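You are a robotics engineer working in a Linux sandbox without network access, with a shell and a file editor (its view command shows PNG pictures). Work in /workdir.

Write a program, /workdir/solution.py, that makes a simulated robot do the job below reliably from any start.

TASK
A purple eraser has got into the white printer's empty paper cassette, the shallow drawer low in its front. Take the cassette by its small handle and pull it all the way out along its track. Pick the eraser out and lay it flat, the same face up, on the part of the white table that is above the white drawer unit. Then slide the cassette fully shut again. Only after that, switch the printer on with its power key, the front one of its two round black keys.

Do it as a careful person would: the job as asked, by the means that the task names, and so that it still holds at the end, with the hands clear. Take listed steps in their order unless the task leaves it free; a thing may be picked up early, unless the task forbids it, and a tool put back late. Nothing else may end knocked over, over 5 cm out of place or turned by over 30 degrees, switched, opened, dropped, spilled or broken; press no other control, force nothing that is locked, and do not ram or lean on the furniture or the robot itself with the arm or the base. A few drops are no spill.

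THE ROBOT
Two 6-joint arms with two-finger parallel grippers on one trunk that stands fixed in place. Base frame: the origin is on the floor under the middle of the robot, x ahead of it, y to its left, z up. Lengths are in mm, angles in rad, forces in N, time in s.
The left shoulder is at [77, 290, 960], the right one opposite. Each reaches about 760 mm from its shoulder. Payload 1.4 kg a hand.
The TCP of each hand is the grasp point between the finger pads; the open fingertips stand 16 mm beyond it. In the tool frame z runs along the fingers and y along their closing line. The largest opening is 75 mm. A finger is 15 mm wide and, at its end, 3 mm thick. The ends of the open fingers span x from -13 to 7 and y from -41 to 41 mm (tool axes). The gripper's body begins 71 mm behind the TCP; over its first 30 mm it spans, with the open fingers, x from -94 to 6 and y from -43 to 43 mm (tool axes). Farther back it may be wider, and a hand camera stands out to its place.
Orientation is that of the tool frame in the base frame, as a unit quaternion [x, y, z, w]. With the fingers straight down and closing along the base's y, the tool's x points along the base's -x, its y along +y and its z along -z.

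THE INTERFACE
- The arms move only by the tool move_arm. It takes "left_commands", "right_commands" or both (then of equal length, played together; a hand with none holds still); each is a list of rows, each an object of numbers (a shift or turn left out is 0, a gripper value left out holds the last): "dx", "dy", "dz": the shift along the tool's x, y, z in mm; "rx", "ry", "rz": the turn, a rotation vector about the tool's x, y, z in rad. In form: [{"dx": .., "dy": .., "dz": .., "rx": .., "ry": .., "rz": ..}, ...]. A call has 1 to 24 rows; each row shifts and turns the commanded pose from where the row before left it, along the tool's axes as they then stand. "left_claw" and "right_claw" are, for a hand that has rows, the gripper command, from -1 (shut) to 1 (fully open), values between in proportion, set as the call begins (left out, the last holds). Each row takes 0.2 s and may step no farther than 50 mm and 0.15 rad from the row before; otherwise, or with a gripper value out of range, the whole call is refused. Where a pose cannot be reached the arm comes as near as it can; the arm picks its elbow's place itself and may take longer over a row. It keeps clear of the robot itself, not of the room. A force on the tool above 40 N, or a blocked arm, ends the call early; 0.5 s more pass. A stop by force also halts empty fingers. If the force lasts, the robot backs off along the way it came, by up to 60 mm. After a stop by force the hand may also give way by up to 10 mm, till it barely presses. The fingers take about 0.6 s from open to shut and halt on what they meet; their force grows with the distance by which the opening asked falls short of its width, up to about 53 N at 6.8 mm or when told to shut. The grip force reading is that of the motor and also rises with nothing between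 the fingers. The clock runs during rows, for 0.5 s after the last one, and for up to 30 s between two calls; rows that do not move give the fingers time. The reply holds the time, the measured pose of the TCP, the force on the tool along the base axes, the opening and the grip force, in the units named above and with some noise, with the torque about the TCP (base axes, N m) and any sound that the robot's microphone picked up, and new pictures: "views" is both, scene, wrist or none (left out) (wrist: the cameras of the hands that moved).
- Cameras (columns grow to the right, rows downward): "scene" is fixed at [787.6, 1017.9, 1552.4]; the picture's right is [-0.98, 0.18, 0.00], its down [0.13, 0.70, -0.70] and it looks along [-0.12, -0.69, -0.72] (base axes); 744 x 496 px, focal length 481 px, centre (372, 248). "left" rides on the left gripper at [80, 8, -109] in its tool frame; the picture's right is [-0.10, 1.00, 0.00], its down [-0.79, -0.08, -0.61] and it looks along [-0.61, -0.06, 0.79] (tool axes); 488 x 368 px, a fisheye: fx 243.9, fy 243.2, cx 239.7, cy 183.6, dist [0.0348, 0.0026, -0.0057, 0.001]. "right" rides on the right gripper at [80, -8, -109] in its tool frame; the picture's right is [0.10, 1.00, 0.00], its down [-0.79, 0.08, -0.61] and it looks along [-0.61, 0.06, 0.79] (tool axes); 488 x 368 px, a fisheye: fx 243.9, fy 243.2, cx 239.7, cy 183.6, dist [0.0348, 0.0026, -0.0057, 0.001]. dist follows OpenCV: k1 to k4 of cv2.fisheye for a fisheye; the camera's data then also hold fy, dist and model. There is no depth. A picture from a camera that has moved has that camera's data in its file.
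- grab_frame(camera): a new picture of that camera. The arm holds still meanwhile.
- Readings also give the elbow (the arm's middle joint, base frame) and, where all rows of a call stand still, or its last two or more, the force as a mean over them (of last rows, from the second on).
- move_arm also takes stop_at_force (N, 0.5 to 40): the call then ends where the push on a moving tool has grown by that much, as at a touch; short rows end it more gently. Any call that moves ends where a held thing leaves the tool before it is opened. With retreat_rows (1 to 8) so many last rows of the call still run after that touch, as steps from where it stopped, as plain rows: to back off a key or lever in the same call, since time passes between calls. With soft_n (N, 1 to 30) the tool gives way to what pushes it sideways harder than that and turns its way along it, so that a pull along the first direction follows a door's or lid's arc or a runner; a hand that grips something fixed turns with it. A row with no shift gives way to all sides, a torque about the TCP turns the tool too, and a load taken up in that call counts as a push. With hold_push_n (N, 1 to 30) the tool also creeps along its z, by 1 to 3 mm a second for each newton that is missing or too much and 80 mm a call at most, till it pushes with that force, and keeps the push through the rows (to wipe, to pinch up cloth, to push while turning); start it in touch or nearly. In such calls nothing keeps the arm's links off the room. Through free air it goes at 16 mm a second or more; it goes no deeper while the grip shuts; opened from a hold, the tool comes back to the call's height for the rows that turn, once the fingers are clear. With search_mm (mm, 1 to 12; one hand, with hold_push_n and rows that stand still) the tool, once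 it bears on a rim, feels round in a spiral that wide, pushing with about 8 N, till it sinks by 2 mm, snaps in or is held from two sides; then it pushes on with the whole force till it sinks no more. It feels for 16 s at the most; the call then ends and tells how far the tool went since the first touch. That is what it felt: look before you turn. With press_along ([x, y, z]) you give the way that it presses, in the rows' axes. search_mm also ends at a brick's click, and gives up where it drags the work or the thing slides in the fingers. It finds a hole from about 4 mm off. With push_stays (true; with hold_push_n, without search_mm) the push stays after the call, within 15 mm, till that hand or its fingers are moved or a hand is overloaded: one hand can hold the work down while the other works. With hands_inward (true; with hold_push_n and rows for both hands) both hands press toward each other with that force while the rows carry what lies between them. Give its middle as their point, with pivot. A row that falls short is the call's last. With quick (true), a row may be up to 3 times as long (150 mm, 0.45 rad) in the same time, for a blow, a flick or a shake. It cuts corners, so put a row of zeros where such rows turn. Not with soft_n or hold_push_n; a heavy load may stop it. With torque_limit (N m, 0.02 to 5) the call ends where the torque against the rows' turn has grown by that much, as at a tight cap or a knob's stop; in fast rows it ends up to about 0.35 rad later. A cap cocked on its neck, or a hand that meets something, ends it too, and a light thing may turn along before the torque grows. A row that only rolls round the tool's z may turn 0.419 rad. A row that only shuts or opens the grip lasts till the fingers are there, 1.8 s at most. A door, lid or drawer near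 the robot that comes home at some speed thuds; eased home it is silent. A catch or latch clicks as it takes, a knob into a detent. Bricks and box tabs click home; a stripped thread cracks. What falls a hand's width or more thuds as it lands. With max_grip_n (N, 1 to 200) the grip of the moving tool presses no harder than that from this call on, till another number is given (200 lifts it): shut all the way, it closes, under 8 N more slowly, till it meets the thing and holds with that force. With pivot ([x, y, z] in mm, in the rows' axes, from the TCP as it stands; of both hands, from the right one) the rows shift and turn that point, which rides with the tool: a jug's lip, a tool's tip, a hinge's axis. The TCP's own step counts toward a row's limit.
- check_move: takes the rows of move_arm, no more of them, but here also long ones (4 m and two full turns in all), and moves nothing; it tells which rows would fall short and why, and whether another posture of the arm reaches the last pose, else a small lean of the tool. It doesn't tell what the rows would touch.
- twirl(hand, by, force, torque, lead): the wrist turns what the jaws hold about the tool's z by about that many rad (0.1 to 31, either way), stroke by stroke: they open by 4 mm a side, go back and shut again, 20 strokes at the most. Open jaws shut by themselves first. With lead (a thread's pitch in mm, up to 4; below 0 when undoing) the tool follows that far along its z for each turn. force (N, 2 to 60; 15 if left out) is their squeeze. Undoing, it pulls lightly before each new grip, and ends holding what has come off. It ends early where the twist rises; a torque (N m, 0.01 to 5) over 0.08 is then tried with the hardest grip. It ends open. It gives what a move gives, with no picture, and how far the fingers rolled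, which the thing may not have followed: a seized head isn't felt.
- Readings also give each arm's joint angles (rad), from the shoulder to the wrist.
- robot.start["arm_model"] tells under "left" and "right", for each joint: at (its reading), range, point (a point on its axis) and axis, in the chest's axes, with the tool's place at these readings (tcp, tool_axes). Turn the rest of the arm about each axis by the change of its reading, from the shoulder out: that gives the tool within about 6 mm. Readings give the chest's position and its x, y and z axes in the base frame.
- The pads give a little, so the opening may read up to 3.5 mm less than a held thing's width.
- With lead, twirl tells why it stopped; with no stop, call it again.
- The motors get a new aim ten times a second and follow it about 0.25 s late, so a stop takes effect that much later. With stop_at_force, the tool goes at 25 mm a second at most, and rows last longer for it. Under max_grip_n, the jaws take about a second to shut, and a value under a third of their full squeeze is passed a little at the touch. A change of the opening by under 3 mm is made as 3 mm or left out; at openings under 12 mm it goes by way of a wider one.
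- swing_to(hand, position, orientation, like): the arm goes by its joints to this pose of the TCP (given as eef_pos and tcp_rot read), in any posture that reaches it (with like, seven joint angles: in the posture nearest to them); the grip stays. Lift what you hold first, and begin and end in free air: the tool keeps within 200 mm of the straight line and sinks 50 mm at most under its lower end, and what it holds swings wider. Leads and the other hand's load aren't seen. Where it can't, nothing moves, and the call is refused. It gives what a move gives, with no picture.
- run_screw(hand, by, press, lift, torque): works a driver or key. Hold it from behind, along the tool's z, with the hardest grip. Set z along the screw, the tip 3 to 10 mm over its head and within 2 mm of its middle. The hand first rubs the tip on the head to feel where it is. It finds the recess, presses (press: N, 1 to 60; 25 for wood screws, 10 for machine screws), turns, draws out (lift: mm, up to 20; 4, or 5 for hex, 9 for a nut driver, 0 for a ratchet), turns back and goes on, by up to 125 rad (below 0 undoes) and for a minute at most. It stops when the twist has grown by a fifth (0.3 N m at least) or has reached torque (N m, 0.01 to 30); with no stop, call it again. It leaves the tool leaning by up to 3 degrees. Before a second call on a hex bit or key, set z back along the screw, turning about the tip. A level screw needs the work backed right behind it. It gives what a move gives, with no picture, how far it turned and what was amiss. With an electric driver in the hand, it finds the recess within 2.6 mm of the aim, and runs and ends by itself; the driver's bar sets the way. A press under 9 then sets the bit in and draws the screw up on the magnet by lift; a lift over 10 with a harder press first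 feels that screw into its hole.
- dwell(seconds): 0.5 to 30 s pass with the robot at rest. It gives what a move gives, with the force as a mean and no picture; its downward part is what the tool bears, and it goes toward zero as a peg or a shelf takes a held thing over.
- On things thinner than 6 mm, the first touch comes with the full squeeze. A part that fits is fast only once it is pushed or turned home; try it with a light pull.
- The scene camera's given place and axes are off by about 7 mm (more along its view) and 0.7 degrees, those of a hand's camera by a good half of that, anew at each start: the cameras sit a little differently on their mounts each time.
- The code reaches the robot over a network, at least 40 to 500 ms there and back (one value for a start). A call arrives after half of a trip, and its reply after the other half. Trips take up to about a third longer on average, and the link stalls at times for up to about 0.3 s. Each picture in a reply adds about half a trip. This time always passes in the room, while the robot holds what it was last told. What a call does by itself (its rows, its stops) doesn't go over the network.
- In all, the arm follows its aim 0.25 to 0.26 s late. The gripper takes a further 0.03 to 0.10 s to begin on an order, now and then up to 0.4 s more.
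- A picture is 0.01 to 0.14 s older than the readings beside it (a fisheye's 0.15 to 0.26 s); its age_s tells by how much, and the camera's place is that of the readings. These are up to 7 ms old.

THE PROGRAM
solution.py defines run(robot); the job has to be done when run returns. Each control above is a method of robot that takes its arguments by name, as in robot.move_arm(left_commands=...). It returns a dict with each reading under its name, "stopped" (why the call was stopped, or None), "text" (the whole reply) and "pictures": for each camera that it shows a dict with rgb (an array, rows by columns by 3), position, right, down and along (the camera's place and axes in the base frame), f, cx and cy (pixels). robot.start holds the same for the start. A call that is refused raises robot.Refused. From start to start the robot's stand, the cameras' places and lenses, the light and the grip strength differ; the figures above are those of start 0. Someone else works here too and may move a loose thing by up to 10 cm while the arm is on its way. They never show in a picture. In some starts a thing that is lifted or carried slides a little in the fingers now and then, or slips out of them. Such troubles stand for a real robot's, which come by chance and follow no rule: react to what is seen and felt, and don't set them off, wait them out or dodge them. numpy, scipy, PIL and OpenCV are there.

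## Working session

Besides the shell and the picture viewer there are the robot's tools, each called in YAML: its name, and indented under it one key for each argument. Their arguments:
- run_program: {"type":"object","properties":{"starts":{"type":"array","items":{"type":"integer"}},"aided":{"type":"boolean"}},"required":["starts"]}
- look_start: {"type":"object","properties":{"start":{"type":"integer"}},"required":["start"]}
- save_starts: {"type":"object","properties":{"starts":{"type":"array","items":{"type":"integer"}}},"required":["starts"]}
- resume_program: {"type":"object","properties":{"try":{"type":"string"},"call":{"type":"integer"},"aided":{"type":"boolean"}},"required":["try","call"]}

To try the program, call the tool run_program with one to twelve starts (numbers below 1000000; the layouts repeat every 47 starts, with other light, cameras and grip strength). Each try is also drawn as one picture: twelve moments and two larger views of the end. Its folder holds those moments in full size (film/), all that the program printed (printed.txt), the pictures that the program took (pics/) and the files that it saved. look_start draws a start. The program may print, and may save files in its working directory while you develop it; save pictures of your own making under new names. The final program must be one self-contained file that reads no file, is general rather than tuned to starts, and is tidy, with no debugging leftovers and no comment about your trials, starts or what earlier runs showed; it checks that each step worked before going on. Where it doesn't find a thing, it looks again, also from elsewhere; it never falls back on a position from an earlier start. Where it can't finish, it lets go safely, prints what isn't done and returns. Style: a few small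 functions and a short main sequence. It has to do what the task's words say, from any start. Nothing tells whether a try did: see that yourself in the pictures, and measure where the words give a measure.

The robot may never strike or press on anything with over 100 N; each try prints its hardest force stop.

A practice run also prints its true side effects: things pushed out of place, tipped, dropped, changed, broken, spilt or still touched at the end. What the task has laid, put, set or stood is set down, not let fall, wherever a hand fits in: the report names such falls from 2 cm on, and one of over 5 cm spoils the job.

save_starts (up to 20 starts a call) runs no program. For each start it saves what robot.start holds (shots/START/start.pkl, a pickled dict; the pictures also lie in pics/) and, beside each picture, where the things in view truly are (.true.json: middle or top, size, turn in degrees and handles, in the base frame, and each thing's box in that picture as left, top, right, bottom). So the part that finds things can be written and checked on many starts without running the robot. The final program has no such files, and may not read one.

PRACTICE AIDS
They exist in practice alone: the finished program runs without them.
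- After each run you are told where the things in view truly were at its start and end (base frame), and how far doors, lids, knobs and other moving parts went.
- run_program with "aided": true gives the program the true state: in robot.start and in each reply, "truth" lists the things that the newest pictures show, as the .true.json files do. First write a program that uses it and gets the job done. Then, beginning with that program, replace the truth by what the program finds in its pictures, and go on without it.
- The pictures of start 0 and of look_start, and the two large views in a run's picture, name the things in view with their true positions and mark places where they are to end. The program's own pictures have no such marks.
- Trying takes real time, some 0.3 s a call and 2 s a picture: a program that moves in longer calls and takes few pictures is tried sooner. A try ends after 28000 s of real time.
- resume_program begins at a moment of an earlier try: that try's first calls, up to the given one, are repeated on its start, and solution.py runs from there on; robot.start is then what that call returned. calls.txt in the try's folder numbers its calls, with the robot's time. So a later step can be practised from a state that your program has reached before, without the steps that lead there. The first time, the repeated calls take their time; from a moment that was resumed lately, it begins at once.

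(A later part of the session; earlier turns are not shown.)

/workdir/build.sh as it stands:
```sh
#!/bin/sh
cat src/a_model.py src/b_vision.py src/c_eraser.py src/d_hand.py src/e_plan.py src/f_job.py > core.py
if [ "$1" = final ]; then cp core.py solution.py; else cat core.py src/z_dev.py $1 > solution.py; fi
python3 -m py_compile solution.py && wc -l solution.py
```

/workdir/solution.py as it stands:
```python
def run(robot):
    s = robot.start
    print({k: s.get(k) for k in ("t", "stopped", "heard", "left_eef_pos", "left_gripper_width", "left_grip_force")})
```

```bash
cd /workdir && ./build.sh final && awk 'length>120' solution.py; cp solution.py solution_v30.py && rm -rf src_v30 && cp -r src src_v30; diff solution_v29.py solution.py; grep -nE "open\(|pickle|truth|print\(" solution.py; python -m pyflakes solution.py 2>&1 | head
```

```text
1115 solution.py
395c395
< Eraser = namedtuple("Eraser", "foot yaw lettered")
---
> Eraser = namedtuple("Eraser", "foot yaw lettered certainty")
455c455,458
<     """The eraser, if the view shows it lying flat in the cassette or on the table."""
---
>     """The eraser, if the view shows it lying flat in the cassette or on the table.
> 
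>     Its certainty tells by how much the picture favours the bare end being where it is taken to be.
>     """
467,468c470,472
<             yaw = max(yaws, key=lambda yaw: bare_end_support(view, foot, yaw))
<             return Eraser(foot + SLEEVE_OFFSET * heading(yaw), yaw, shows_lettering(view, foot, yaw))
---
>             supports = [bare_end_support(view, foot, yaw) for yaw in yaws]
>             yaw, certainty = yaws[np.argmax(supports)], np.ptp(supports) if len(yaws) > 1 else np.inf
>             return Eraser(foot + SLEEVE_OFFSET * heading(yaw), yaw, shows_lettering(view, foot, yaw), certainty)
843c847,848
<         self.slide, self.table, self.unit_y, self.spot, self.tried = 0.0, TableMap(), None, None, []
---
>         self.slide, self.table, self.unit_y, self.spot = 0.0, TableMap(), None, None
>         self.tried, self.seen_close = [], None
949c954,957
<         """The eraser as seen from one standpoint after another, first from the one nearest to that place."""
---
>         """The eraser as just seen better from close by, then from one standpoint after another, nearest first."""
>         eraser, self.seen_close = self.seen_close, None
>         if eraser:
>             yield eraser
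966c974,975
<             raise Trouble("the eraser has been moved")
---
>             self.seen_close = now if now and now.certainty > eraser.certainty else None
>             raise Trouble("the eraser is not where it was seen")
1114:            print(f"Stopped because {trouble}. Not done:", ", ".join(name for name, _ in steps[number:]))
python3.13: No module named pyflakes
```

run_program:
  starts: [18264,29573,61948,88135,143792,226581,359204,447813,519376,662847,738459,915628]

```text
start 18264: the program ran to its end; ended at 245 s after 187 calls; force stops 0; side effects: none; picture: runs/046_start18264/film.png
truly, at the start (base frame, mm): printer paper cassette middle [750.0, -133.0, 770.0], slid to 0.0 (shut 0.0, open 125.0); white table top [750.0, 380.0, 757.0], turned -90.0 degrees; printer power key middle [724.0, -25.0, 817.0], slid to -0.0 (shut 0.0, open 2.0); hole punch lever middle [710.0, 162.0, 815.0], turned to -0.0 degrees (shut 0.0, open 16.0)
truly, at the end (base frame, mm): printer paper cassette middle [749.0, -133.0, 770.0], slid to 0.1 (shut 0.0, open 125.0); eraser middle [677.0, 419.0, 763.0], turned 0.0 degrees; white table top [750.0, 380.0, 757.0], turned -90.0 degrees; printer power key middle [724.0, -25.0, 817.0], slid to -0.0 (shut 0.0, open 2.0); roll end cap middle [582.0, -552.0, 908.0], turned -90.0 degrees; roll end cap middle [584.0, -604.0, 909.0], turned -90.0 degrees; hole punch lever middle [710.0, 162.0, 815.0], turned to -0.0 degrees (shut 0.0, open 16.0)
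truly, parts that move: printer paper cassette slides from 0 (shut) to 125 (open) mm: 0 at the start, 0 to 125 on the way, 0.1 at the end; printer power key slides from 0 (shut) to 2 (open) mm: -0 at the start, -0 to 0.4 on the way, -0 at the end; hole punch lever turns from 0 (shut) to 16 (open) degrees: -0 at the start, -0 to -0 on the way, -0 at the end; printer print key slides from 0 (shut) to 2 (open) mm: -0 at the start, -0 to -0 on the way, -0 at the end; stapler arm turns from 0 (shut) to 9 (open) degrees: -0 at the start, -0 to -0 on the way, -0 at the end; printer lid turns from 0 (shut) to 85 (open) degrees: -0 at the start, -0 to -0 on the way, -0 at the end; top white drawer unit drawer slides from 0 (shut) to 265 (open) mm: 0 at the start, 0 to 0 on the way, 0 at the end; swatch book cover turns from 0 (shut) to 180 (open) degrees: -0 at the start, -0 to -0 on the way, -0 at the end

start 29573: the program ran to its end; ended at 220 s after 141 calls; force stops 0; side effects: none; picture: runs/046_start29573/film.png
truly, at the start (base frame, mm): printer paper cassette middle [750.0, -83.0, 770.0], slid to 0.0 (shut 0.0, open 125.0); white table top [750.0, 430.0, 757.0], turned -90.0 degrees; printer power key middle [724.0, 25.0, 817.0], slid to -0.0 (shut 0.0, open 2.0); hole punch lever middle [710.0, 212.0, 815.0], turned to -0.0 degrees (shut 0.0, open 16.0)
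truly, at the end (base frame, mm): printer paper cassette middle [750.0, -83.0, 770.0], slid to 0.1 (shut 0.0, open 125.0); eraser middle [677.0, 471.0, 763.0], turned -91.0 degrees; white table top [750.0, 430.0, 757.0], turned -90.0 degrees; printer power key middle [724.0, 25.0, 817.0], slid to -0.0 (shut 0.0, open 2.0); roll end cap middle [582.0, -502.0, 908.0], turned -90.0 degrees; roll end cap middle [584.0, -554.0, 909.0], turned -90.0 degrees; hole punch lever middle [710.0, 212.0, 815.0], turned to -0.0 degrees (shut 0.0, open 16.0); roll end cap middle [581.0, -636.0, 917.0], turned -90.0 degrees; roll end cap middle [579.0, -641.0, 857.0], turned -90.0 degrees; hole punch middle [720.0, 210.0, 776.0], turned -100.0 degrees
truly, parts that move: printer paper cassette slides from 0 (shut) to 125 (open) mm: 0 at the start, 0 to 125 on the way, 0.1 at the end; printer power key slides from 0 (shut) to 2 (open) mm: -0 at the start, -0 to 0.4 on the way, -0 at the end; hole punch lever turns from 0 (shut) to 16 (open) degrees: -0 at the start, -0 to -0 on the way, -0 at the end; printer print key slides from 0 (shut) to 2 (open) mm: -0 at the start, -0 to -0 on the way, -0 at the end; printer lid turns from 0 (shut) to 85 (open) degrees: -0 at the start, -0 to -0 on the way, -0 at the end; stapler arm turns from 0 (shut) to 9 (open) degrees: -0 at the start, -0 to -0 on the way, -0 at the end; top white drawer unit drawer slides from 0 (shut) to 265 (open) mm: 0 at the start, 0 to 0 on the way, 0 at the end; swatch book cover turns from 0 (shut) to 180 (open) degrees: -0 at the start, -0 to -0 on the way, -0 at the end

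start 61948: the program ran to its end; ended at 182 s after 129 calls; force stops 0; side effects: none; picture: runs/046_start61948/film.png
truly, at the start (base frame, mm): printer paper cassette middle [650.0, -133.0, 770.0], slid to 0.0 (shut 0.0, open 125.0); white table top [650.0, 380.0, 757.0], turned -90.0 degrees; printer power key middle [624.0, -25.0, 817.0], slid to -0.0 (shut 0.0, open 2.0); hole punch lever middle [610.0, 162.0, 815.0], turned to -0.0 degrees (shut 0.0, open 16.0); hole punch middle [620.0, 160.0, 776.0], turned -100.0 degrees; printer print key middle [664.0, -25.0, 831.0], slid to -0.0 (shut 0.0, open 2.0); printer lid middle [684.0, -270.0, 842.0], turned to -0.0 degrees (shut 0.0, open 85.0); roll end cap middle [482.0, -552.0, 908.0], turned -90.0 degrees
truly, at the end (base frame, mm): printer paper cassette middle [650.0, -133.0, 770.0], slid to 0.1 (shut 0.0, open 125.0); eraser middle [576.0, 398.0, 763.0], turned -90.0 degrees; white table top [650.0, 380.0, 757.0], turned -90.0 degrees; printer power key middle [624.0, -25.0, 817.0], slid to -0.0 (shut 0.0, open 2.0); roll end cap middle [482.0, -552.0, 908.0], turned -90.0 degrees; roll end cap middle [484.0, -604.0, 909.0], turned -90.0 degrees; hole punch lever middle [610.0, 162.0, 815.0], turned to -0.0 degrees (shut 0.0, open 16.0); printer lid middle [684.0, -270.0, 842.0], turned to -0.0 degrees (shut 0.0, open 85.0); hole punch middle [620.0, 160.0, 776.0], turned -100.0 degrees; glitter gold vinyl roll middle [646.0, -552.0, 908.0], turned -90.0 degrees; stapler arm middle [700.0, 348.0, 798.0], turned to -0.0 degrees (shut 0.0, open 9.0); pale vinyl roll middle [663.0, -551.0, 965.0], turned -90.0 degrees; transfer printer middle [695.0, -244.0, 813.0], turned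 -90.0 degrees; roll end cap middle [481.0, -686.0, 917.0], turned -90.0 degrees; stapler middle [700.0, 350.0, 773.0], turned -82.0 degrees; pearl vinyl roll middle [668.0, -552.0, 1018.0], turned -90.0 degrees
truly, parts that move: printer paper cassette slides from 0 (shut) to 125 (open) mm: 0 at the start, 0 to 125 on the way, 0.1 at the end; printer power key slides from 0 (shut) to 2 (open) mm: -0 at the start, -0 to 1.5 on the way, -0 at the end; hole punch lever turns from 0 (shut) to 16 (open) degrees: -0 at the start, -0 to -0 on the way, -0 at the end; printer print key slides from 0 (shut) to 2 (open) mm: -0 at the start, -0 to -0 on the way, -0 at the end; printer lid turns from 0 (shut) to 85 (open) degrees: -0 at the start, -0 to -0 on the way, -0 at the end; stapler arm turns from 0 (shut) to 9 (open) degrees: -0 at the start, -0 to -0 on the way, -0 at the end; top white drawer unit drawer slides from 0 (shut) to 265 (open) mm: 0 at the start, 0 to 0 on the way, 0 at the end; swatch book cover turns from 0 (shut) to 180 (open) degrees: -0 at the start, -0 to -0 on the way, -0 at the end

start 88135: the program ran to its end; ended at 204 s after 147 calls; force stops 0; side effects: none; picture: runs/046_start88135/film.png
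truly, at the start (base frame, mm): printer paper cassette middle [750.0, -83.0, 770.0], slid to 0.0 (shut 0.0, open 125.0); white table top [750.0, 430.0, 757.0], turned -90.0 degrees; printer power key middle [724.0, 25.0, 817.0], slid to -0.0 (shut 0.0, open 2.0); hole punch lever middle [710.0, 212.0, 815.0], turned to -0.0 degrees (shut 0.0, open 16.0)
truly, at the end (base frame, mm): printer paper cassette middle [750.0, -83.0, 770.0], slid to 0.1 (shut 0.0, open 125.0); eraser middle [675.0, 468.0, 763.0], turned -91.0 degrees; white table top [750.0, 430.0, 757.0], turned -90.0 degrees; printer power key middle [724.0, 25.0, 817.0], slid to -0.0 (shut 0.0, open 2.0); roll end cap middle [582.0, -502.0, 908.0], turned -90.0 degrees; roll end cap middle [584.0, -554.0, 909.0], turned -90.0 degrees; hole punch lever middle [710.0, 212.0, 815.0], turned to -0.0 degrees (shut 0.0, open 16.0); roll end cap middle [581.0, -636.0, 917.0], turned -90.0 degrees; roll end cap middle [579.0, -641.0, 857.0], turned -90.0 degrees
truly, parts that move: printer paper cassette slides from 0 (shut) to 125 (open) mm: 0 at the start, 0 to 125 on the way, 0.1 at the end; printer power key slides from 0 (shut) to 2 (open) mm: -0 at the start, -0 to 0.5 on the way, -0 at the end; hole punch lever turns from 0 (shut) to 16 (open) degrees: -0 at the start, -0 to -0 on the way, -0 at the end; printer print key slides from 0 (shut) to 2 (open) mm: -0 at the start, -0 to -0 on the way, -0 at the end; printer lid turns from 0 (shut) to 85 (open) degrees: -0 at the start, -0 to -0 on the way, -0 at the end; stapler arm turns from 0 (shut) to 9 (open) degrees: -0 at the start, -0 to -0 on the way, -0 at the end; top white drawer unit drawer slides from 0 (shut) to 265 (open) mm: 0 at the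 start, 0 to 0 on the way, 0 at the end; swatch book cover turns from 0 (shut) to 180 (open) degrees: -0 at the start, -0 to -0 on the way, -0 at the end

start 143792: the program ran to its end; ended at 197 s after 138 calls; force stops 0; side effects: none; picture: runs/046_start143792/film.png
truly, at the start (base frame, mm): printer paper cassette middle [700.0, -133.0, 770.0], slid to 0.0 (shut 0.0, open 125.0); white table top [700.0, 380.0, 757.0], turned -90.0 degrees; printer power key middle [674.0, -25.0, 817.0], slid to -0.0 (shut 0.0, open 2.0); hole punch lever middle [660.0, 162.0, 815.0], turned to -0.0 degrees (shut 0.0, open 16.0); hole punch middle [670.0, 160.0, 776.0], turned -100.0 degrees; printer print key middle [714.0, -25.0, 831.0], slid to -0.0 (shut 0.0, open 2.0)
truly, at the end (base frame, mm): printer paper cassette middle [699.0, -133.0, 770.0], slid to 0.1 (shut 0.0, open 125.0); eraser middle [625.0, 416.0, 763.0], turned 0.0 degrees; white table top [700.0, 380.0, 757.0], turned -90.0 degrees; printer power key middle [674.0, -25.0, 817.0], slid to -0.0 (shut 0.0, open 2.0); roll end cap middle [532.0, -552.0, 908.0], turned -90.0 degrees; roll end cap middle [534.0, -604.0, 909.0], turned -90.0 degrees; hole punch lever middle [660.0, 162.0, 815.0], turned to -0.0 degrees (shut 0.0, open 16.0); hole punch middle [670.0, 160.0, 776.0], turned -100.0 degrees; printer lid middle [733.0, -270.0, 842.0], turned to -0.0 degrees (shut 0.0, open 85.0); roll end cap middle [531.0, -686.0, 917.0], turned -90.0 degrees; glitter gold vinyl roll middle [696.0, -552.0, 908.0], turned -90.0 degrees
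truly, parts that move: printer paper cassette slides from 0 (shut) to 125 (open) mm: 0 at the start, 0 to 125 on the way, 0.1 at the end; printer power key slides from 0 (shut) to 2 (open) mm: -0 at the start, -0 to 0.7 on the way, -0 at the end; hole punch lever turns from 0 (shut) to 16 (open) degrees: -0 at the start, -0 to -0 on the way, -0 at the end; printer print key slides from 0 (shut) to 2 (open) mm: -0 at the start, -0 to -0 on the way, -0 at the end; stapler arm turns from 0 (shut) to 9 (open) degrees: -0 at the start, -0 to -0 on the way, -0 at the end; printer lid turns from 0 (shut) to 85 (open) degrees: -0 at the start, -0 to -0 on the way, -0 at the end; top white drawer unit drawer slides from 0 (shut) to 265 (open) mm: 0 at the start, 0 to 0 on the way, 0 at the end; swatch book cover turns from 0 (shut) to 180 (open) degrees: -0 at the start, -0 to -0 on the way, -0 at the end

start 226581: the program ran to its end; ended at 213 s after 141 calls; force stops 0; side effects: none; picture: runs/046_start226581/film.png
truly, at the start (base frame, mm): printer paper cassette middle [700.0, -133.0, 770.0], slid to 0.0 (shut 0.0, open 125.0); white table top [700.0, 380.0, 757.0], turned -90.0 degrees; printer power key middle [674.0, -25.0, 817.0], slid to -0.0 (shut 0.0, open 2.0); hole punch lever middle [660.0, 162.0, 815.0], turned to -0.0 degrees (shut 0.0, open 16.0); hole punch middle [670.0, 160.0, 776.0], turned -100.0 degrees; printer print key middle [714.0, -25.0, 831.0], slid to -0.0 (shut 0.0, open 2.0)
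truly, at the end (base frame, mm): printer paper cassette middle [700.0, -133.0, 770.0], slid to 0.1 (shut 0.0, open 125.0); eraser middle [638.0, 418.0, 763.0], turned 0.0 degrees; white table top [700.0, 380.0, 757.0], turned -90.0 degrees; printer power key middle [674.0, -25.0, 817.0], slid to -0.0 (shut 0.0, open 2.0); roll end cap middle [532.0, -552.0, 908.0], turned -90.0 degrees; roll end cap middle [534.0, -604.0, 909.0], turned -90.0 degrees; hole punch lever middle [660.0, 162.0, 815.0], turned to -0.0 degrees (shut 0.0, open 16.0); hole punch middle [670.0, 160.0, 776.0], turned -100.0 degrees; printer lid middle [733.0, -270.0, 842.0], turned to -0.0 degrees (shut 0.0, open 85.0); roll end cap middle [531.0, -686.0, 917.0], turned -90.0 degrees; glitter gold vinyl roll middle [696.0, -552.0, 908.0], turned -90.0 degrees
truly, parts that move: printer paper cassette slides from 0 (shut) to 125 (open) mm: 0 at the start, 0 to 125 on the way, 0.1 at the end; printer power key slides from 0 (shut) to 2 (open) mm: -0 at the start, -0 to 1.4 on the way, -0 at the end; hole punch lever turns from 0 (shut) to 16 (open) degrees: -0 at the start, -0 to -0 on the way, -0 at the end; printer print key slides from 0 (shut) to 2 (open) mm: -0 at the start, -0 to -0 on the way, -0 at the end; stapler arm turns from 0 (shut) to 9 (open) degrees: -0 at the start, -0 to -0 on the way, -0 at the end; printer lid turns from 0 (shut) to 85 (open) degrees: -0 at the start, -0 to -0 on the way, -0 at the end; top white drawer unit drawer slides from 0 (shut) to 265 (open) mm: 0 at the start, 0 to 0 on the way, 0 at the end; swatch book cover turns from 0 (shut) to 180 (open) degrees: -0 at the start, -0 to -0 on the way, -0 at the end

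start 359204: the program ran to its end; ended at 180 s after 138 calls; force stops 0; side effects: none; picture: runs/046_start359204/film.png
truly, at the start (base frame, mm): printer paper cassette middle [750.0, -83.0, 770.0], slid to 0.0 (shut 0.0, open 125.0); white table top [750.0, 430.0, 757.0], turned -90.0 degrees; printer power key middle [724.0, 25.0, 817.0], slid to -0.0 (shut 0.0, open 2.0); hole punch lever middle [710.0, 212.0, 815.0], turned to -0.0 degrees (shut 0.0, open 16.0)
truly, at the end (base frame, mm): printer paper cassette middle [750.0, -83.0, 770.0], slid to 0.2 (shut 0.0, open 125.0); eraser middle [677.0, 453.0, 763.0], turned -89.0 degrees; white table top [750.0, 430.0, 757.0], turned -90.0 degrees; printer power key middle [724.0, 25.0, 817.0], slid to -0.0 (shut 0.0, open 2.0); roll end cap middle [582.0, -502.0, 908.0], turned -90.0 degrees; roll end cap middle [584.0, -554.0, 909.0], turned -90.0 degrees; hole punch lever middle [710.0, 212.0, 815.0], turned to -0.0 degrees (shut 0.0, open 16.0); roll end cap middle [581.0, -636.0, 917.0], turned -90.0 degrees; roll end cap middle [579.0, -641.0, 857.0], turned -90.0 degrees; hole punch middle [720.0, 210.0, 776.0], turned -100.0 degrees
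truly, parts that move: printer paper cassette slides from 0 (shut) to 125 (open) mm: 0 at the start, 0 to 125 on the way, 0.2 at the end; printer power key slides from 0 (shut) to 2 (open) mm: -0 at the start, -0 to 0.5 on the way, -0 at the end; hole punch lever turns from 0 (shut) to 16 (open) degrees: -0 at the start, -0 to -0 on the way, -0 at the end; printer print key slides from 0 (shut) to 2 (open) mm: -0 at the start, -0 to -0 on the way, -0 at the end; stapler arm turns from 0 (shut) to 9 (open) degrees: -0 at the start, -0 to -0 on the way, -0 at the end; printer lid turns from 0 (shut) to 85 (open) degrees: -0 at the start, -0 to -0 on the way, -0 at the end; top white drawer unit drawer slides from 0 (shut) to 265 (open) mm: 0 at the start, 0 to 0 on the way, 0 at the end; swatch book cover turns from 0 (shut) to 180 (open) degrees: -0 at the start, -0 to -0 on the way, -0 at the end

start 447813: the program ran to its end; ended at 218 s after 149 calls; force stops 0; side effects: none; picture: runs/046_start447813/film.png
truly, at the start (base frame, mm): printer paper cassette middle [700.0, -133.0, 770.0], slid to 0.0 (shut 0.0, open 125.0); white table top [700.0, 380.0, 757.0], turned -90.0 degrees; printer power key middle [674.0, -25.0, 817.0], slid to -0.0 (shut 0.0, open 2.0); roll end cap middle [532.0, -552.0, 908.0], turned -90.0 degrees; roll end cap middle [534.0, -604.0, 909.0], turned -90.0 degrees; roll end cap middle [531.0, -686.0, 917.0], turned -90.0 degrees; roll end cap middle [532.0, -740.0, 973.0], turned -90.0 degrees; roll end cap middle [529.0, -691.0, 857.0], turned -90.0 degrees; roll end cap middle [542.0, -744.0, 1027.0], turned -90.0 degrees; roll end cap middle [536.0, -746.0, 911.0], turned -90.0 degrees; hole punch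 lever middle [660.0, 162.0, 815.0], turned to -0.0 degrees (shut 0.0, open 16.0)
truly, at the end (base frame, mm): printer paper cassette middle [700.0, -133.0, 770.0], slid to 0.1 (shut 0.0, open 125.0); eraser middle [627.0, 411.0, 763.0], turned 0.0 degrees; white table top [700.0, 380.0, 757.0], turned -90.0 degrees; printer power key middle [674.0, -25.0, 817.0], slid to -0.0 (shut 0.0, open 2.0); roll end cap middle [532.0, -552.0, 908.0], turned -90.0 degrees; roll end cap middle [534.0, -604.0, 909.0], turned -90.0 degrees; hole punch lever middle [660.0, 162.0, 815.0], turned to -0.0 degrees (shut 0.0, open 16.0); printer lid middle [734.0, -270.0, 842.0], turned to -0.0 degrees (shut 0.0, open 85.0); hole punch middle [670.0, 160.0, 776.0], turned -100.0 degrees; roll end cap middle [531.0, -686.0, 917.0], turned -90.0 degrees; glitter gold vinyl roll middle [696.0, -552.0, 908.0], turned -90.0 degrees
truly, parts that move: printer paper cassette slides from 0 (shut) to 125 (open) mm: 0 at the start, 0 to 125 on the way, 0.1 at the end; printer power key slides from 0 (shut) to 2 (open) mm: -0 at the start, -0 to 0.4 on the way, -0 at the end; hole punch lever turns from 0 (shut) to 16 (open) degrees: -0 at the start, -0 to -0 on the way, -0 at the end; printer print key slides from 0 (shut) to 2 (open) mm: -0 at the start, -0 to -0 on the way, -0 at the end; stapler arm turns from 0 (shut) to 9 (open) degrees: -0 at the start, -0 to -0 on the way, -0 at the end; printer lid turns from 0 (shut) to 85 (open) degrees: -0 at the start, -0 to -0 on the way, -0 at the end; top white drawer unit drawer slides from 0 (shut) to 265 (open) mm: 0 at the start, 0 to 0 on the way, 0 at the end; swatch book cover turns from 0 (shut) to 180 (open) degrees: -0 at the start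, -0 to -0 on the way, -0 at the end

start 519376: the program ran to its end; ended at 226 s after 138 calls; force stops 0; side effects: none; picture: runs/046_start519376/film.png
truly, at the start (base frame, mm): printer paper cassette middle [700.0, -83.0, 770.0], slid to 0.0 (shut 0.0, open 125.0); white table top [700.0, 430.0, 757.0], turned -90.0 degrees; printer power key middle [674.0, 25.0, 817.0], slid to -0.0 (shut 0.0, open 2.0); hole punch lever middle [660.0, 212.0, 815.0], turned to -0.0 degrees (shut 0.0, open 16.0); hole punch middle [670.0, 210.0, 776.0], turned -100.0 degrees; printer print key middle [714.0, 25.0, 831.0], slid to -0.0 (shut 0.0, open 2.0)
truly, at the end (base frame, mm): printer paper cassette middle [700.0, -83.0, 770.0], slid to 0.1 (shut 0.0, open 125.0); eraser middle [627.0, 478.0, 763.0], turned -90.0 degrees; white table top [700.0, 430.0, 757.0], turned -90.0 degrees; printer power key middle [674.0, 25.0, 817.0], slid to -0.0 (shut 0.0, open 2.0); roll end cap middle [532.0, -502.0, 908.0], turned -90.0 degrees; roll end cap middle [534.0, -554.0, 909.0], turned -90.0 degrees; hole punch lever middle [660.0, 212.0, 815.0], turned to -0.0 degrees (shut 0.0, open 16.0); roll end cap middle [531.0, -636.0, 917.0], turned -90.0 degrees; hole punch middle [670.0, 210.0, 776.0], turned -100.0 degrees; roll end cap middle [529.0, -641.0, 857.0], turned -90.0 degrees; glitter gold vinyl roll middle [696.0, -502.0, 908.0], turned -90.0 degrees; printer lid middle [734.0, -220.0, 842.0], turned to -0.0 degrees (shut 0.0, open 85.0); pale vinyl roll middle [713.0, -501.0, 965.0], turned -90.0 degrees; pearl vinyl roll middle [718.0, -502.0, 1018.0], turned -90.0 degrees; roll end cap middle [532.0, -690.0, 973.0], turned -90.0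 degrees; matt red vinyl roll middle [708.0, -505.0, 851.0], turned -90.0 degrees
truly, parts that move: printer paper cassette slides from 0 (shut) to 125 (open) mm: 0 at the start, 0 to 125 on the way, 0.1 at the end; printer power key slides from 0 (shut) to 2 (open) mm: -0 at the start, -0 to 0.9 on the way, -0 at the end; hole punch lever turns from 0 (shut) to 16 (open) degrees: -0 at the start, -0 to -0 on the way, -0 at the end; printer print key slides from 0 (shut) to 2 (open) mm: -0 at the start, -0 to -0 on the way, -0 at the end; stapler arm turns from 0 (shut) to 9 (open) degrees: -0 at the start, -0 to -0 on the way, -0 at the end; printer lid turns from 0 (shut) to 85 (open) degrees: -0 at the start, -0 to -0 on the way, -0 at the end; top white drawer unit drawer slides from 0 (shut) to 265 (open) mm: 0 at the start, 0 to 0 on the way, 0 at the end; swatch book cover turns from 0 (shut) to 180 (open) degrees: -0 at the start, -0 to -0 on the way, -0 at the end

start 662847: the program ran to its end; ended at 438 s after 260 calls; force stops 0; side effects: none; picture: runs/046_start662847/film.png
truly, at the start (base frame, mm): printer paper cassette middle [700.0, -83.0, 770.0], slid to 0.0 (shut 0.0, open 125.0); white table top [700.0, 430.0, 757.0], turned -90.0 degrees; printer power key middle [674.0, 25.0, 817.0], slid to -0.0 (shut 0.0, open 2.0); hole punch lever middle [660.0, 212.0, 815.0], turned to -0.0 degrees (shut 0.0, open 16.0); hole punch middle [670.0, 210.0, 776.0], turned -100.0 degrees; printer print key middle [714.0, 25.0, 831.0], slid to -0.0 (shut 0.0, open 2.0)
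truly, at the end (base frame, mm): printer paper cassette middle [700.0, -83.0, 770.0], slid to 0.1 (shut 0.0, open 125.0); eraser middle [628.0, 459.0, 763.0], turned 1.0 degrees; white table top [700.0, 430.0, 757.0], turned -90.0 degrees; printer power key middle [674.0, 25.0, 817.0], slid to -0.0 (shut 0.0, open 2.0); roll end cap middle [532.0, -502.0, 908.0], turned -90.0 degrees; roll end cap middle [534.0, -554.0, 909.0], turned -90.0 degrees; hole punch lever middle [660.0, 212.0, 815.0], turned to -0.0 degrees (shut 0.0, open 16.0); roll end cap middle [531.0, -636.0, 917.0], turned -90.0 degrees; hole punch middle [670.0, 210.0, 776.0], turned -100.0 degrees; roll end cap middle [529.0, -641.0, 857.0], turned -90.0 degrees; glitter gold vinyl roll middle [696.0, -502.0, 908.0], turned -90.0 degrees; printer lid middle [733.0, -220.0, 842.0], turned to -0.0 degrees (shut 0.0, open 85.0); pale vinyl roll middle [713.0, -501.0, 965.0], turned -90.0 degrees; pearl vinyl roll middle [718.0, -502.0, 1018.0], turned -90.0 degrees; roll end cap middle [532.0, -690.0, 973.0], turned -90.0 degrees; matt red vinyl roll middle [708.0, -505.0, 851.0], turned -90.0 degrees
truly, parts that move: printer paper cassette slides from 0 (shut) to 125 (open) mm: 0 at the start, 0 to 125 on the way, 0.1 at the end; printer power key slides from 0 (shut) to 2 (open) mm: -0 at the start, -0 to 0.7 on the way, -0 at the end; hole punch lever turns from 0 (shut) to 16 (open) degrees: -0 at the start, -0 to -0 on the way, -0 at the end; printer print key slides from 0 (shut) to 2 (open) mm: -0 at the start, -0 to -0 on the way, -0 at the end; stapler arm turns from 0 (shut) to 9 (open) degrees: -0 at the start, -0 to -0 on the way, -0 at the end; printer lid turns from 0 (shut) to 85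 (open) degrees: -0 at the start, -0 to -0 on the way, -0 at the end; top white drawer unit drawer slides from 0 (shut) to 265 (open) mm: 0 at the start, 0 to 0 on the way, 0 at the end; swatch book cover turns from 0 (shut) to 180 (open) degrees: -0 at the start, -0 to -0 on the way, -0 at the end

start 738459: the program ran to its end; ended at 193 s after 136 calls; force stops 0; side effects: none; picture: runs/046_start738459/film.png
truly, at the start (base frame, mm): printer paper cassette middle [700.0, -133.0, 770.0], slid to 0.0 (shut 0.0, open 125.0); white table top [700.0, 380.0, 757.0], turned -90.0 degrees; printer power key middle [674.0, -25.0, 817.0], slid to -0.0 (shut 0.0, open 2.0); hole punch lever middle [660.0, 162.0, 815.0], turned to -0.0 degrees (shut 0.0, open 16.0); hole punch middle [670.0, 160.0, 776.0], turned -100.0 degrees; printer print key middle [714.0, -25.0, 831.0], slid to -0.0 (shut 0.0, open 2.0)
truly, at the end (base frame, mm): printer paper cassette middle [699.0, -133.0, 770.0], slid to 0.1 (shut 0.0, open 125.0); eraser middle [629.0, 417.0, 763.0], turned 0.0 degrees; white table top [700.0, 380.0, 757.0], turned -90.0 degrees; printer power key middle [674.0, -25.0, 817.0], slid to -0.0 (shut 0.0, open 2.0); roll end cap middle [532.0, -552.0, 908.0], turned -90.0 degrees; roll end cap middle [534.0, -604.0, 909.0], turned -90.0 degrees; hole punch lever middle [660.0, 162.0, 815.0], turned to -0.0 degrees (shut 0.0, open 16.0); printer lid middle [733.0, -270.0, 842.0], turned to -0.0 degrees (shut 0.0, open 85.0); hole punch middle [670.0, 160.0, 776.0], turned -100.0 degrees; roll end cap middle [531.0, -686.0, 917.0], turned -90.0 degrees; glitter gold vinyl roll middle [696.0, -552.0, 908.0], turned -90.0 degrees
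truly, parts that move: printer paper cassette slides from 0 (shut) to 125 (open) mm: 0 at the start, 0 to 125 on the way, 0.1 at the end; printer power key slides from 0 (shut) to 2 (open) mm: -0 at the start, -0 to 0.7 on the way, -0 at the end; hole punch lever turns from 0 (shut) to 16 (open) degrees: -0 at the start, -0 to -0 on the way, -0 at the end; printer print key slides from 0 (shut) to 2 (open) mm: -0 at the start, -0 to -0 on the way, -0 at the end; stapler arm turns from 0 (shut) to 9 (open) degrees: -0 at the start, -0 to -0 on the way, -0 at the end; printer lid turns from 0 (shut) to 85 (open) degrees: -0 at the start, -0 to -0 on the way, -0 at the end; top white drawer unit drawer slides from 0 (shut) to 265 (open) mm: 0 at the start, 0 to 0 on the way, 0 at the end; swatch book cover turns from 0 (shut) to 180 (open) degrees: -0 at the start, -0 to -0 on the way, -0 at the end

start 915628: the program ran to its end; ended at 211 s after 132 calls; force stops 0; side effects: none; picture: runs/046_start915628/film.png
truly, at the start (base frame, mm): printer paper cassette middle [700.0, -83.0, 770.0], slid to 0.0 (shut 0.0, open 125.0); white table top [700.0, 430.0, 757.0], turned -90.0 degrees; printer power key middle [674.0, 25.0, 817.0], slid to -0.0 (shut 0.0, open 2.0); roll end cap middle [532.0, -502.0, 908.0], turned -90.0 degrees
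truly, at the end (base frame, mm): printer paper cassette middle [700.0, -83.0, 770.0], slid to 0.1 (shut 0.0, open 125.0); eraser middle [627.0, 470.0, 763.0], turned -90.0 degrees; white table top [700.0, 430.0, 757.0], turned -90.0 degrees; printer power key middle [674.0, 25.0, 817.0], slid to -0.0 (shut 0.0, open 2.0); roll end cap middle [532.0, -502.0, 908.0], turned -90.0 degrees; roll end cap middle [534.0, -554.0, 909.0], turned -90.0 degrees; hole punch lever middle [660.0, 212.0, 815.0], turned to -0.0 degrees (shut 0.0, open 16.0); roll end cap middle [531.0, -636.0, 917.0], turned -90.0 degrees; hole punch middle [670.0, 210.0, 776.0], turned -100.0 degrees; roll end cap middle [529.0, -641.0, 857.0], turned -90.0 degrees; glitter gold vinyl roll middle [696.0, -502.0, 908.0], turned -90.0 degrees; printer lid middle [734.0, -220.0, 842.0], turned to -0.0 degrees (shut 0.0, open 85.0); pale vinyl roll middle [713.0, -501.0, 965.0], turned -90.0 degrees; pearl vinyl roll middle [718.0, -502.0, 1018.0], turned -90.0 degrees; roll end cap middle [532.0, -690.0, 973.0], turned -90.0 degrees; matt red vinyl roll middle [708.0, -505.0, 851.0], turned -90.0 degrees
truly, parts that move: printer paper cassette slides from 0 (shut) to 125 (open) mm: 0 at the start, 0 to 125 on the way, 0.1 at the end; printer power key slides from 0 (shut) to 2 (open) mm: -0 at the start, -0 to 0.8 on the way, -0 at the end; hole punch lever turns from 0 (shut) to 16 (open) degrees: -0 at the start, -0 to -0 on the way, -0 at the end; printer print key slides from 0 (shut) to 2 (open) mm: -0 at the start, -0 to -0 on the way, -0 at the end; stapler arm turns from 0 (shut) to 9 (open) degrees: -0 at the start, -0 to -0 on the way, -0 at the end; printer lid turns from 0 (shut) to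 85 (open) degrees: -0 at the start, -0 to -0 on the way, -0 at the end; top white drawer unit drawer slides from 0 (shut) to 265 (open) mm: 0 at the start, 0 to 0 on the way, 0 at the end; swatch book cover turns from 0 (shut) to 180 (open) degrees: -0 at the start, -0 to -0 on the way, -0 at the end
```

```bash
cd /workdir && for d in runs/046_start*; do echo "$d: printed $(wc -c < $d/printed.txt) pics: $(ls $d/pics/*.png | wc -l)"; done; python chk3.py 046; cat > strip.py <<'E'
import cv2,glob,numpy as np,sys
d=sys.argv[1]
fs=sorted(glob.glob(d+'/pics/*_left.png')+glob.glob(d+'/pics/*_right.png'))[12:-5]
ts=[]
for f in fs:
    im=cv2.imread(f)[::-1,::-1].copy()
    im=cv2.resize(im[100:368,70:420],None,fx=0.85,fy=0.85,interpolation=cv2.INTER_AREA)
    cv2.putText(im,f.split('/')[-1][:-4],(4,14),0,0.5,(0,0,255),1)
    ts.append(im)
while len(ts)%5: ts.append(0*ts[0])
cv2.imwrite('pics/long_a.png',np.vstack([np.hstack(ts[i:i+5]) for i in range(0,len(ts),5)]))
E
python strip.py runs/046_start662847
```

```text
runs/046_start143792: printed 0 pics: 22
runs/046_start18264: printed 0 pics: 24
runs/046_start226581: printed 0 pics: 22
runs/046_start29573: printed 0 pics: 22
runs/046_start359204: printed 0 pics: 22
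runs/046_start447813: printed 0 pics: 24
runs/046_start519376: printed 0 pics: 22
runs/046_start61948: printed 0 pics: 22
runs/046_start662847: printed 0 pics: 28
runs/046_start738459: printed 0 pics: 22
runs/046_start88135: printed 0 pics: 22
runs/046_start915628: printed 0 pics: 22
```

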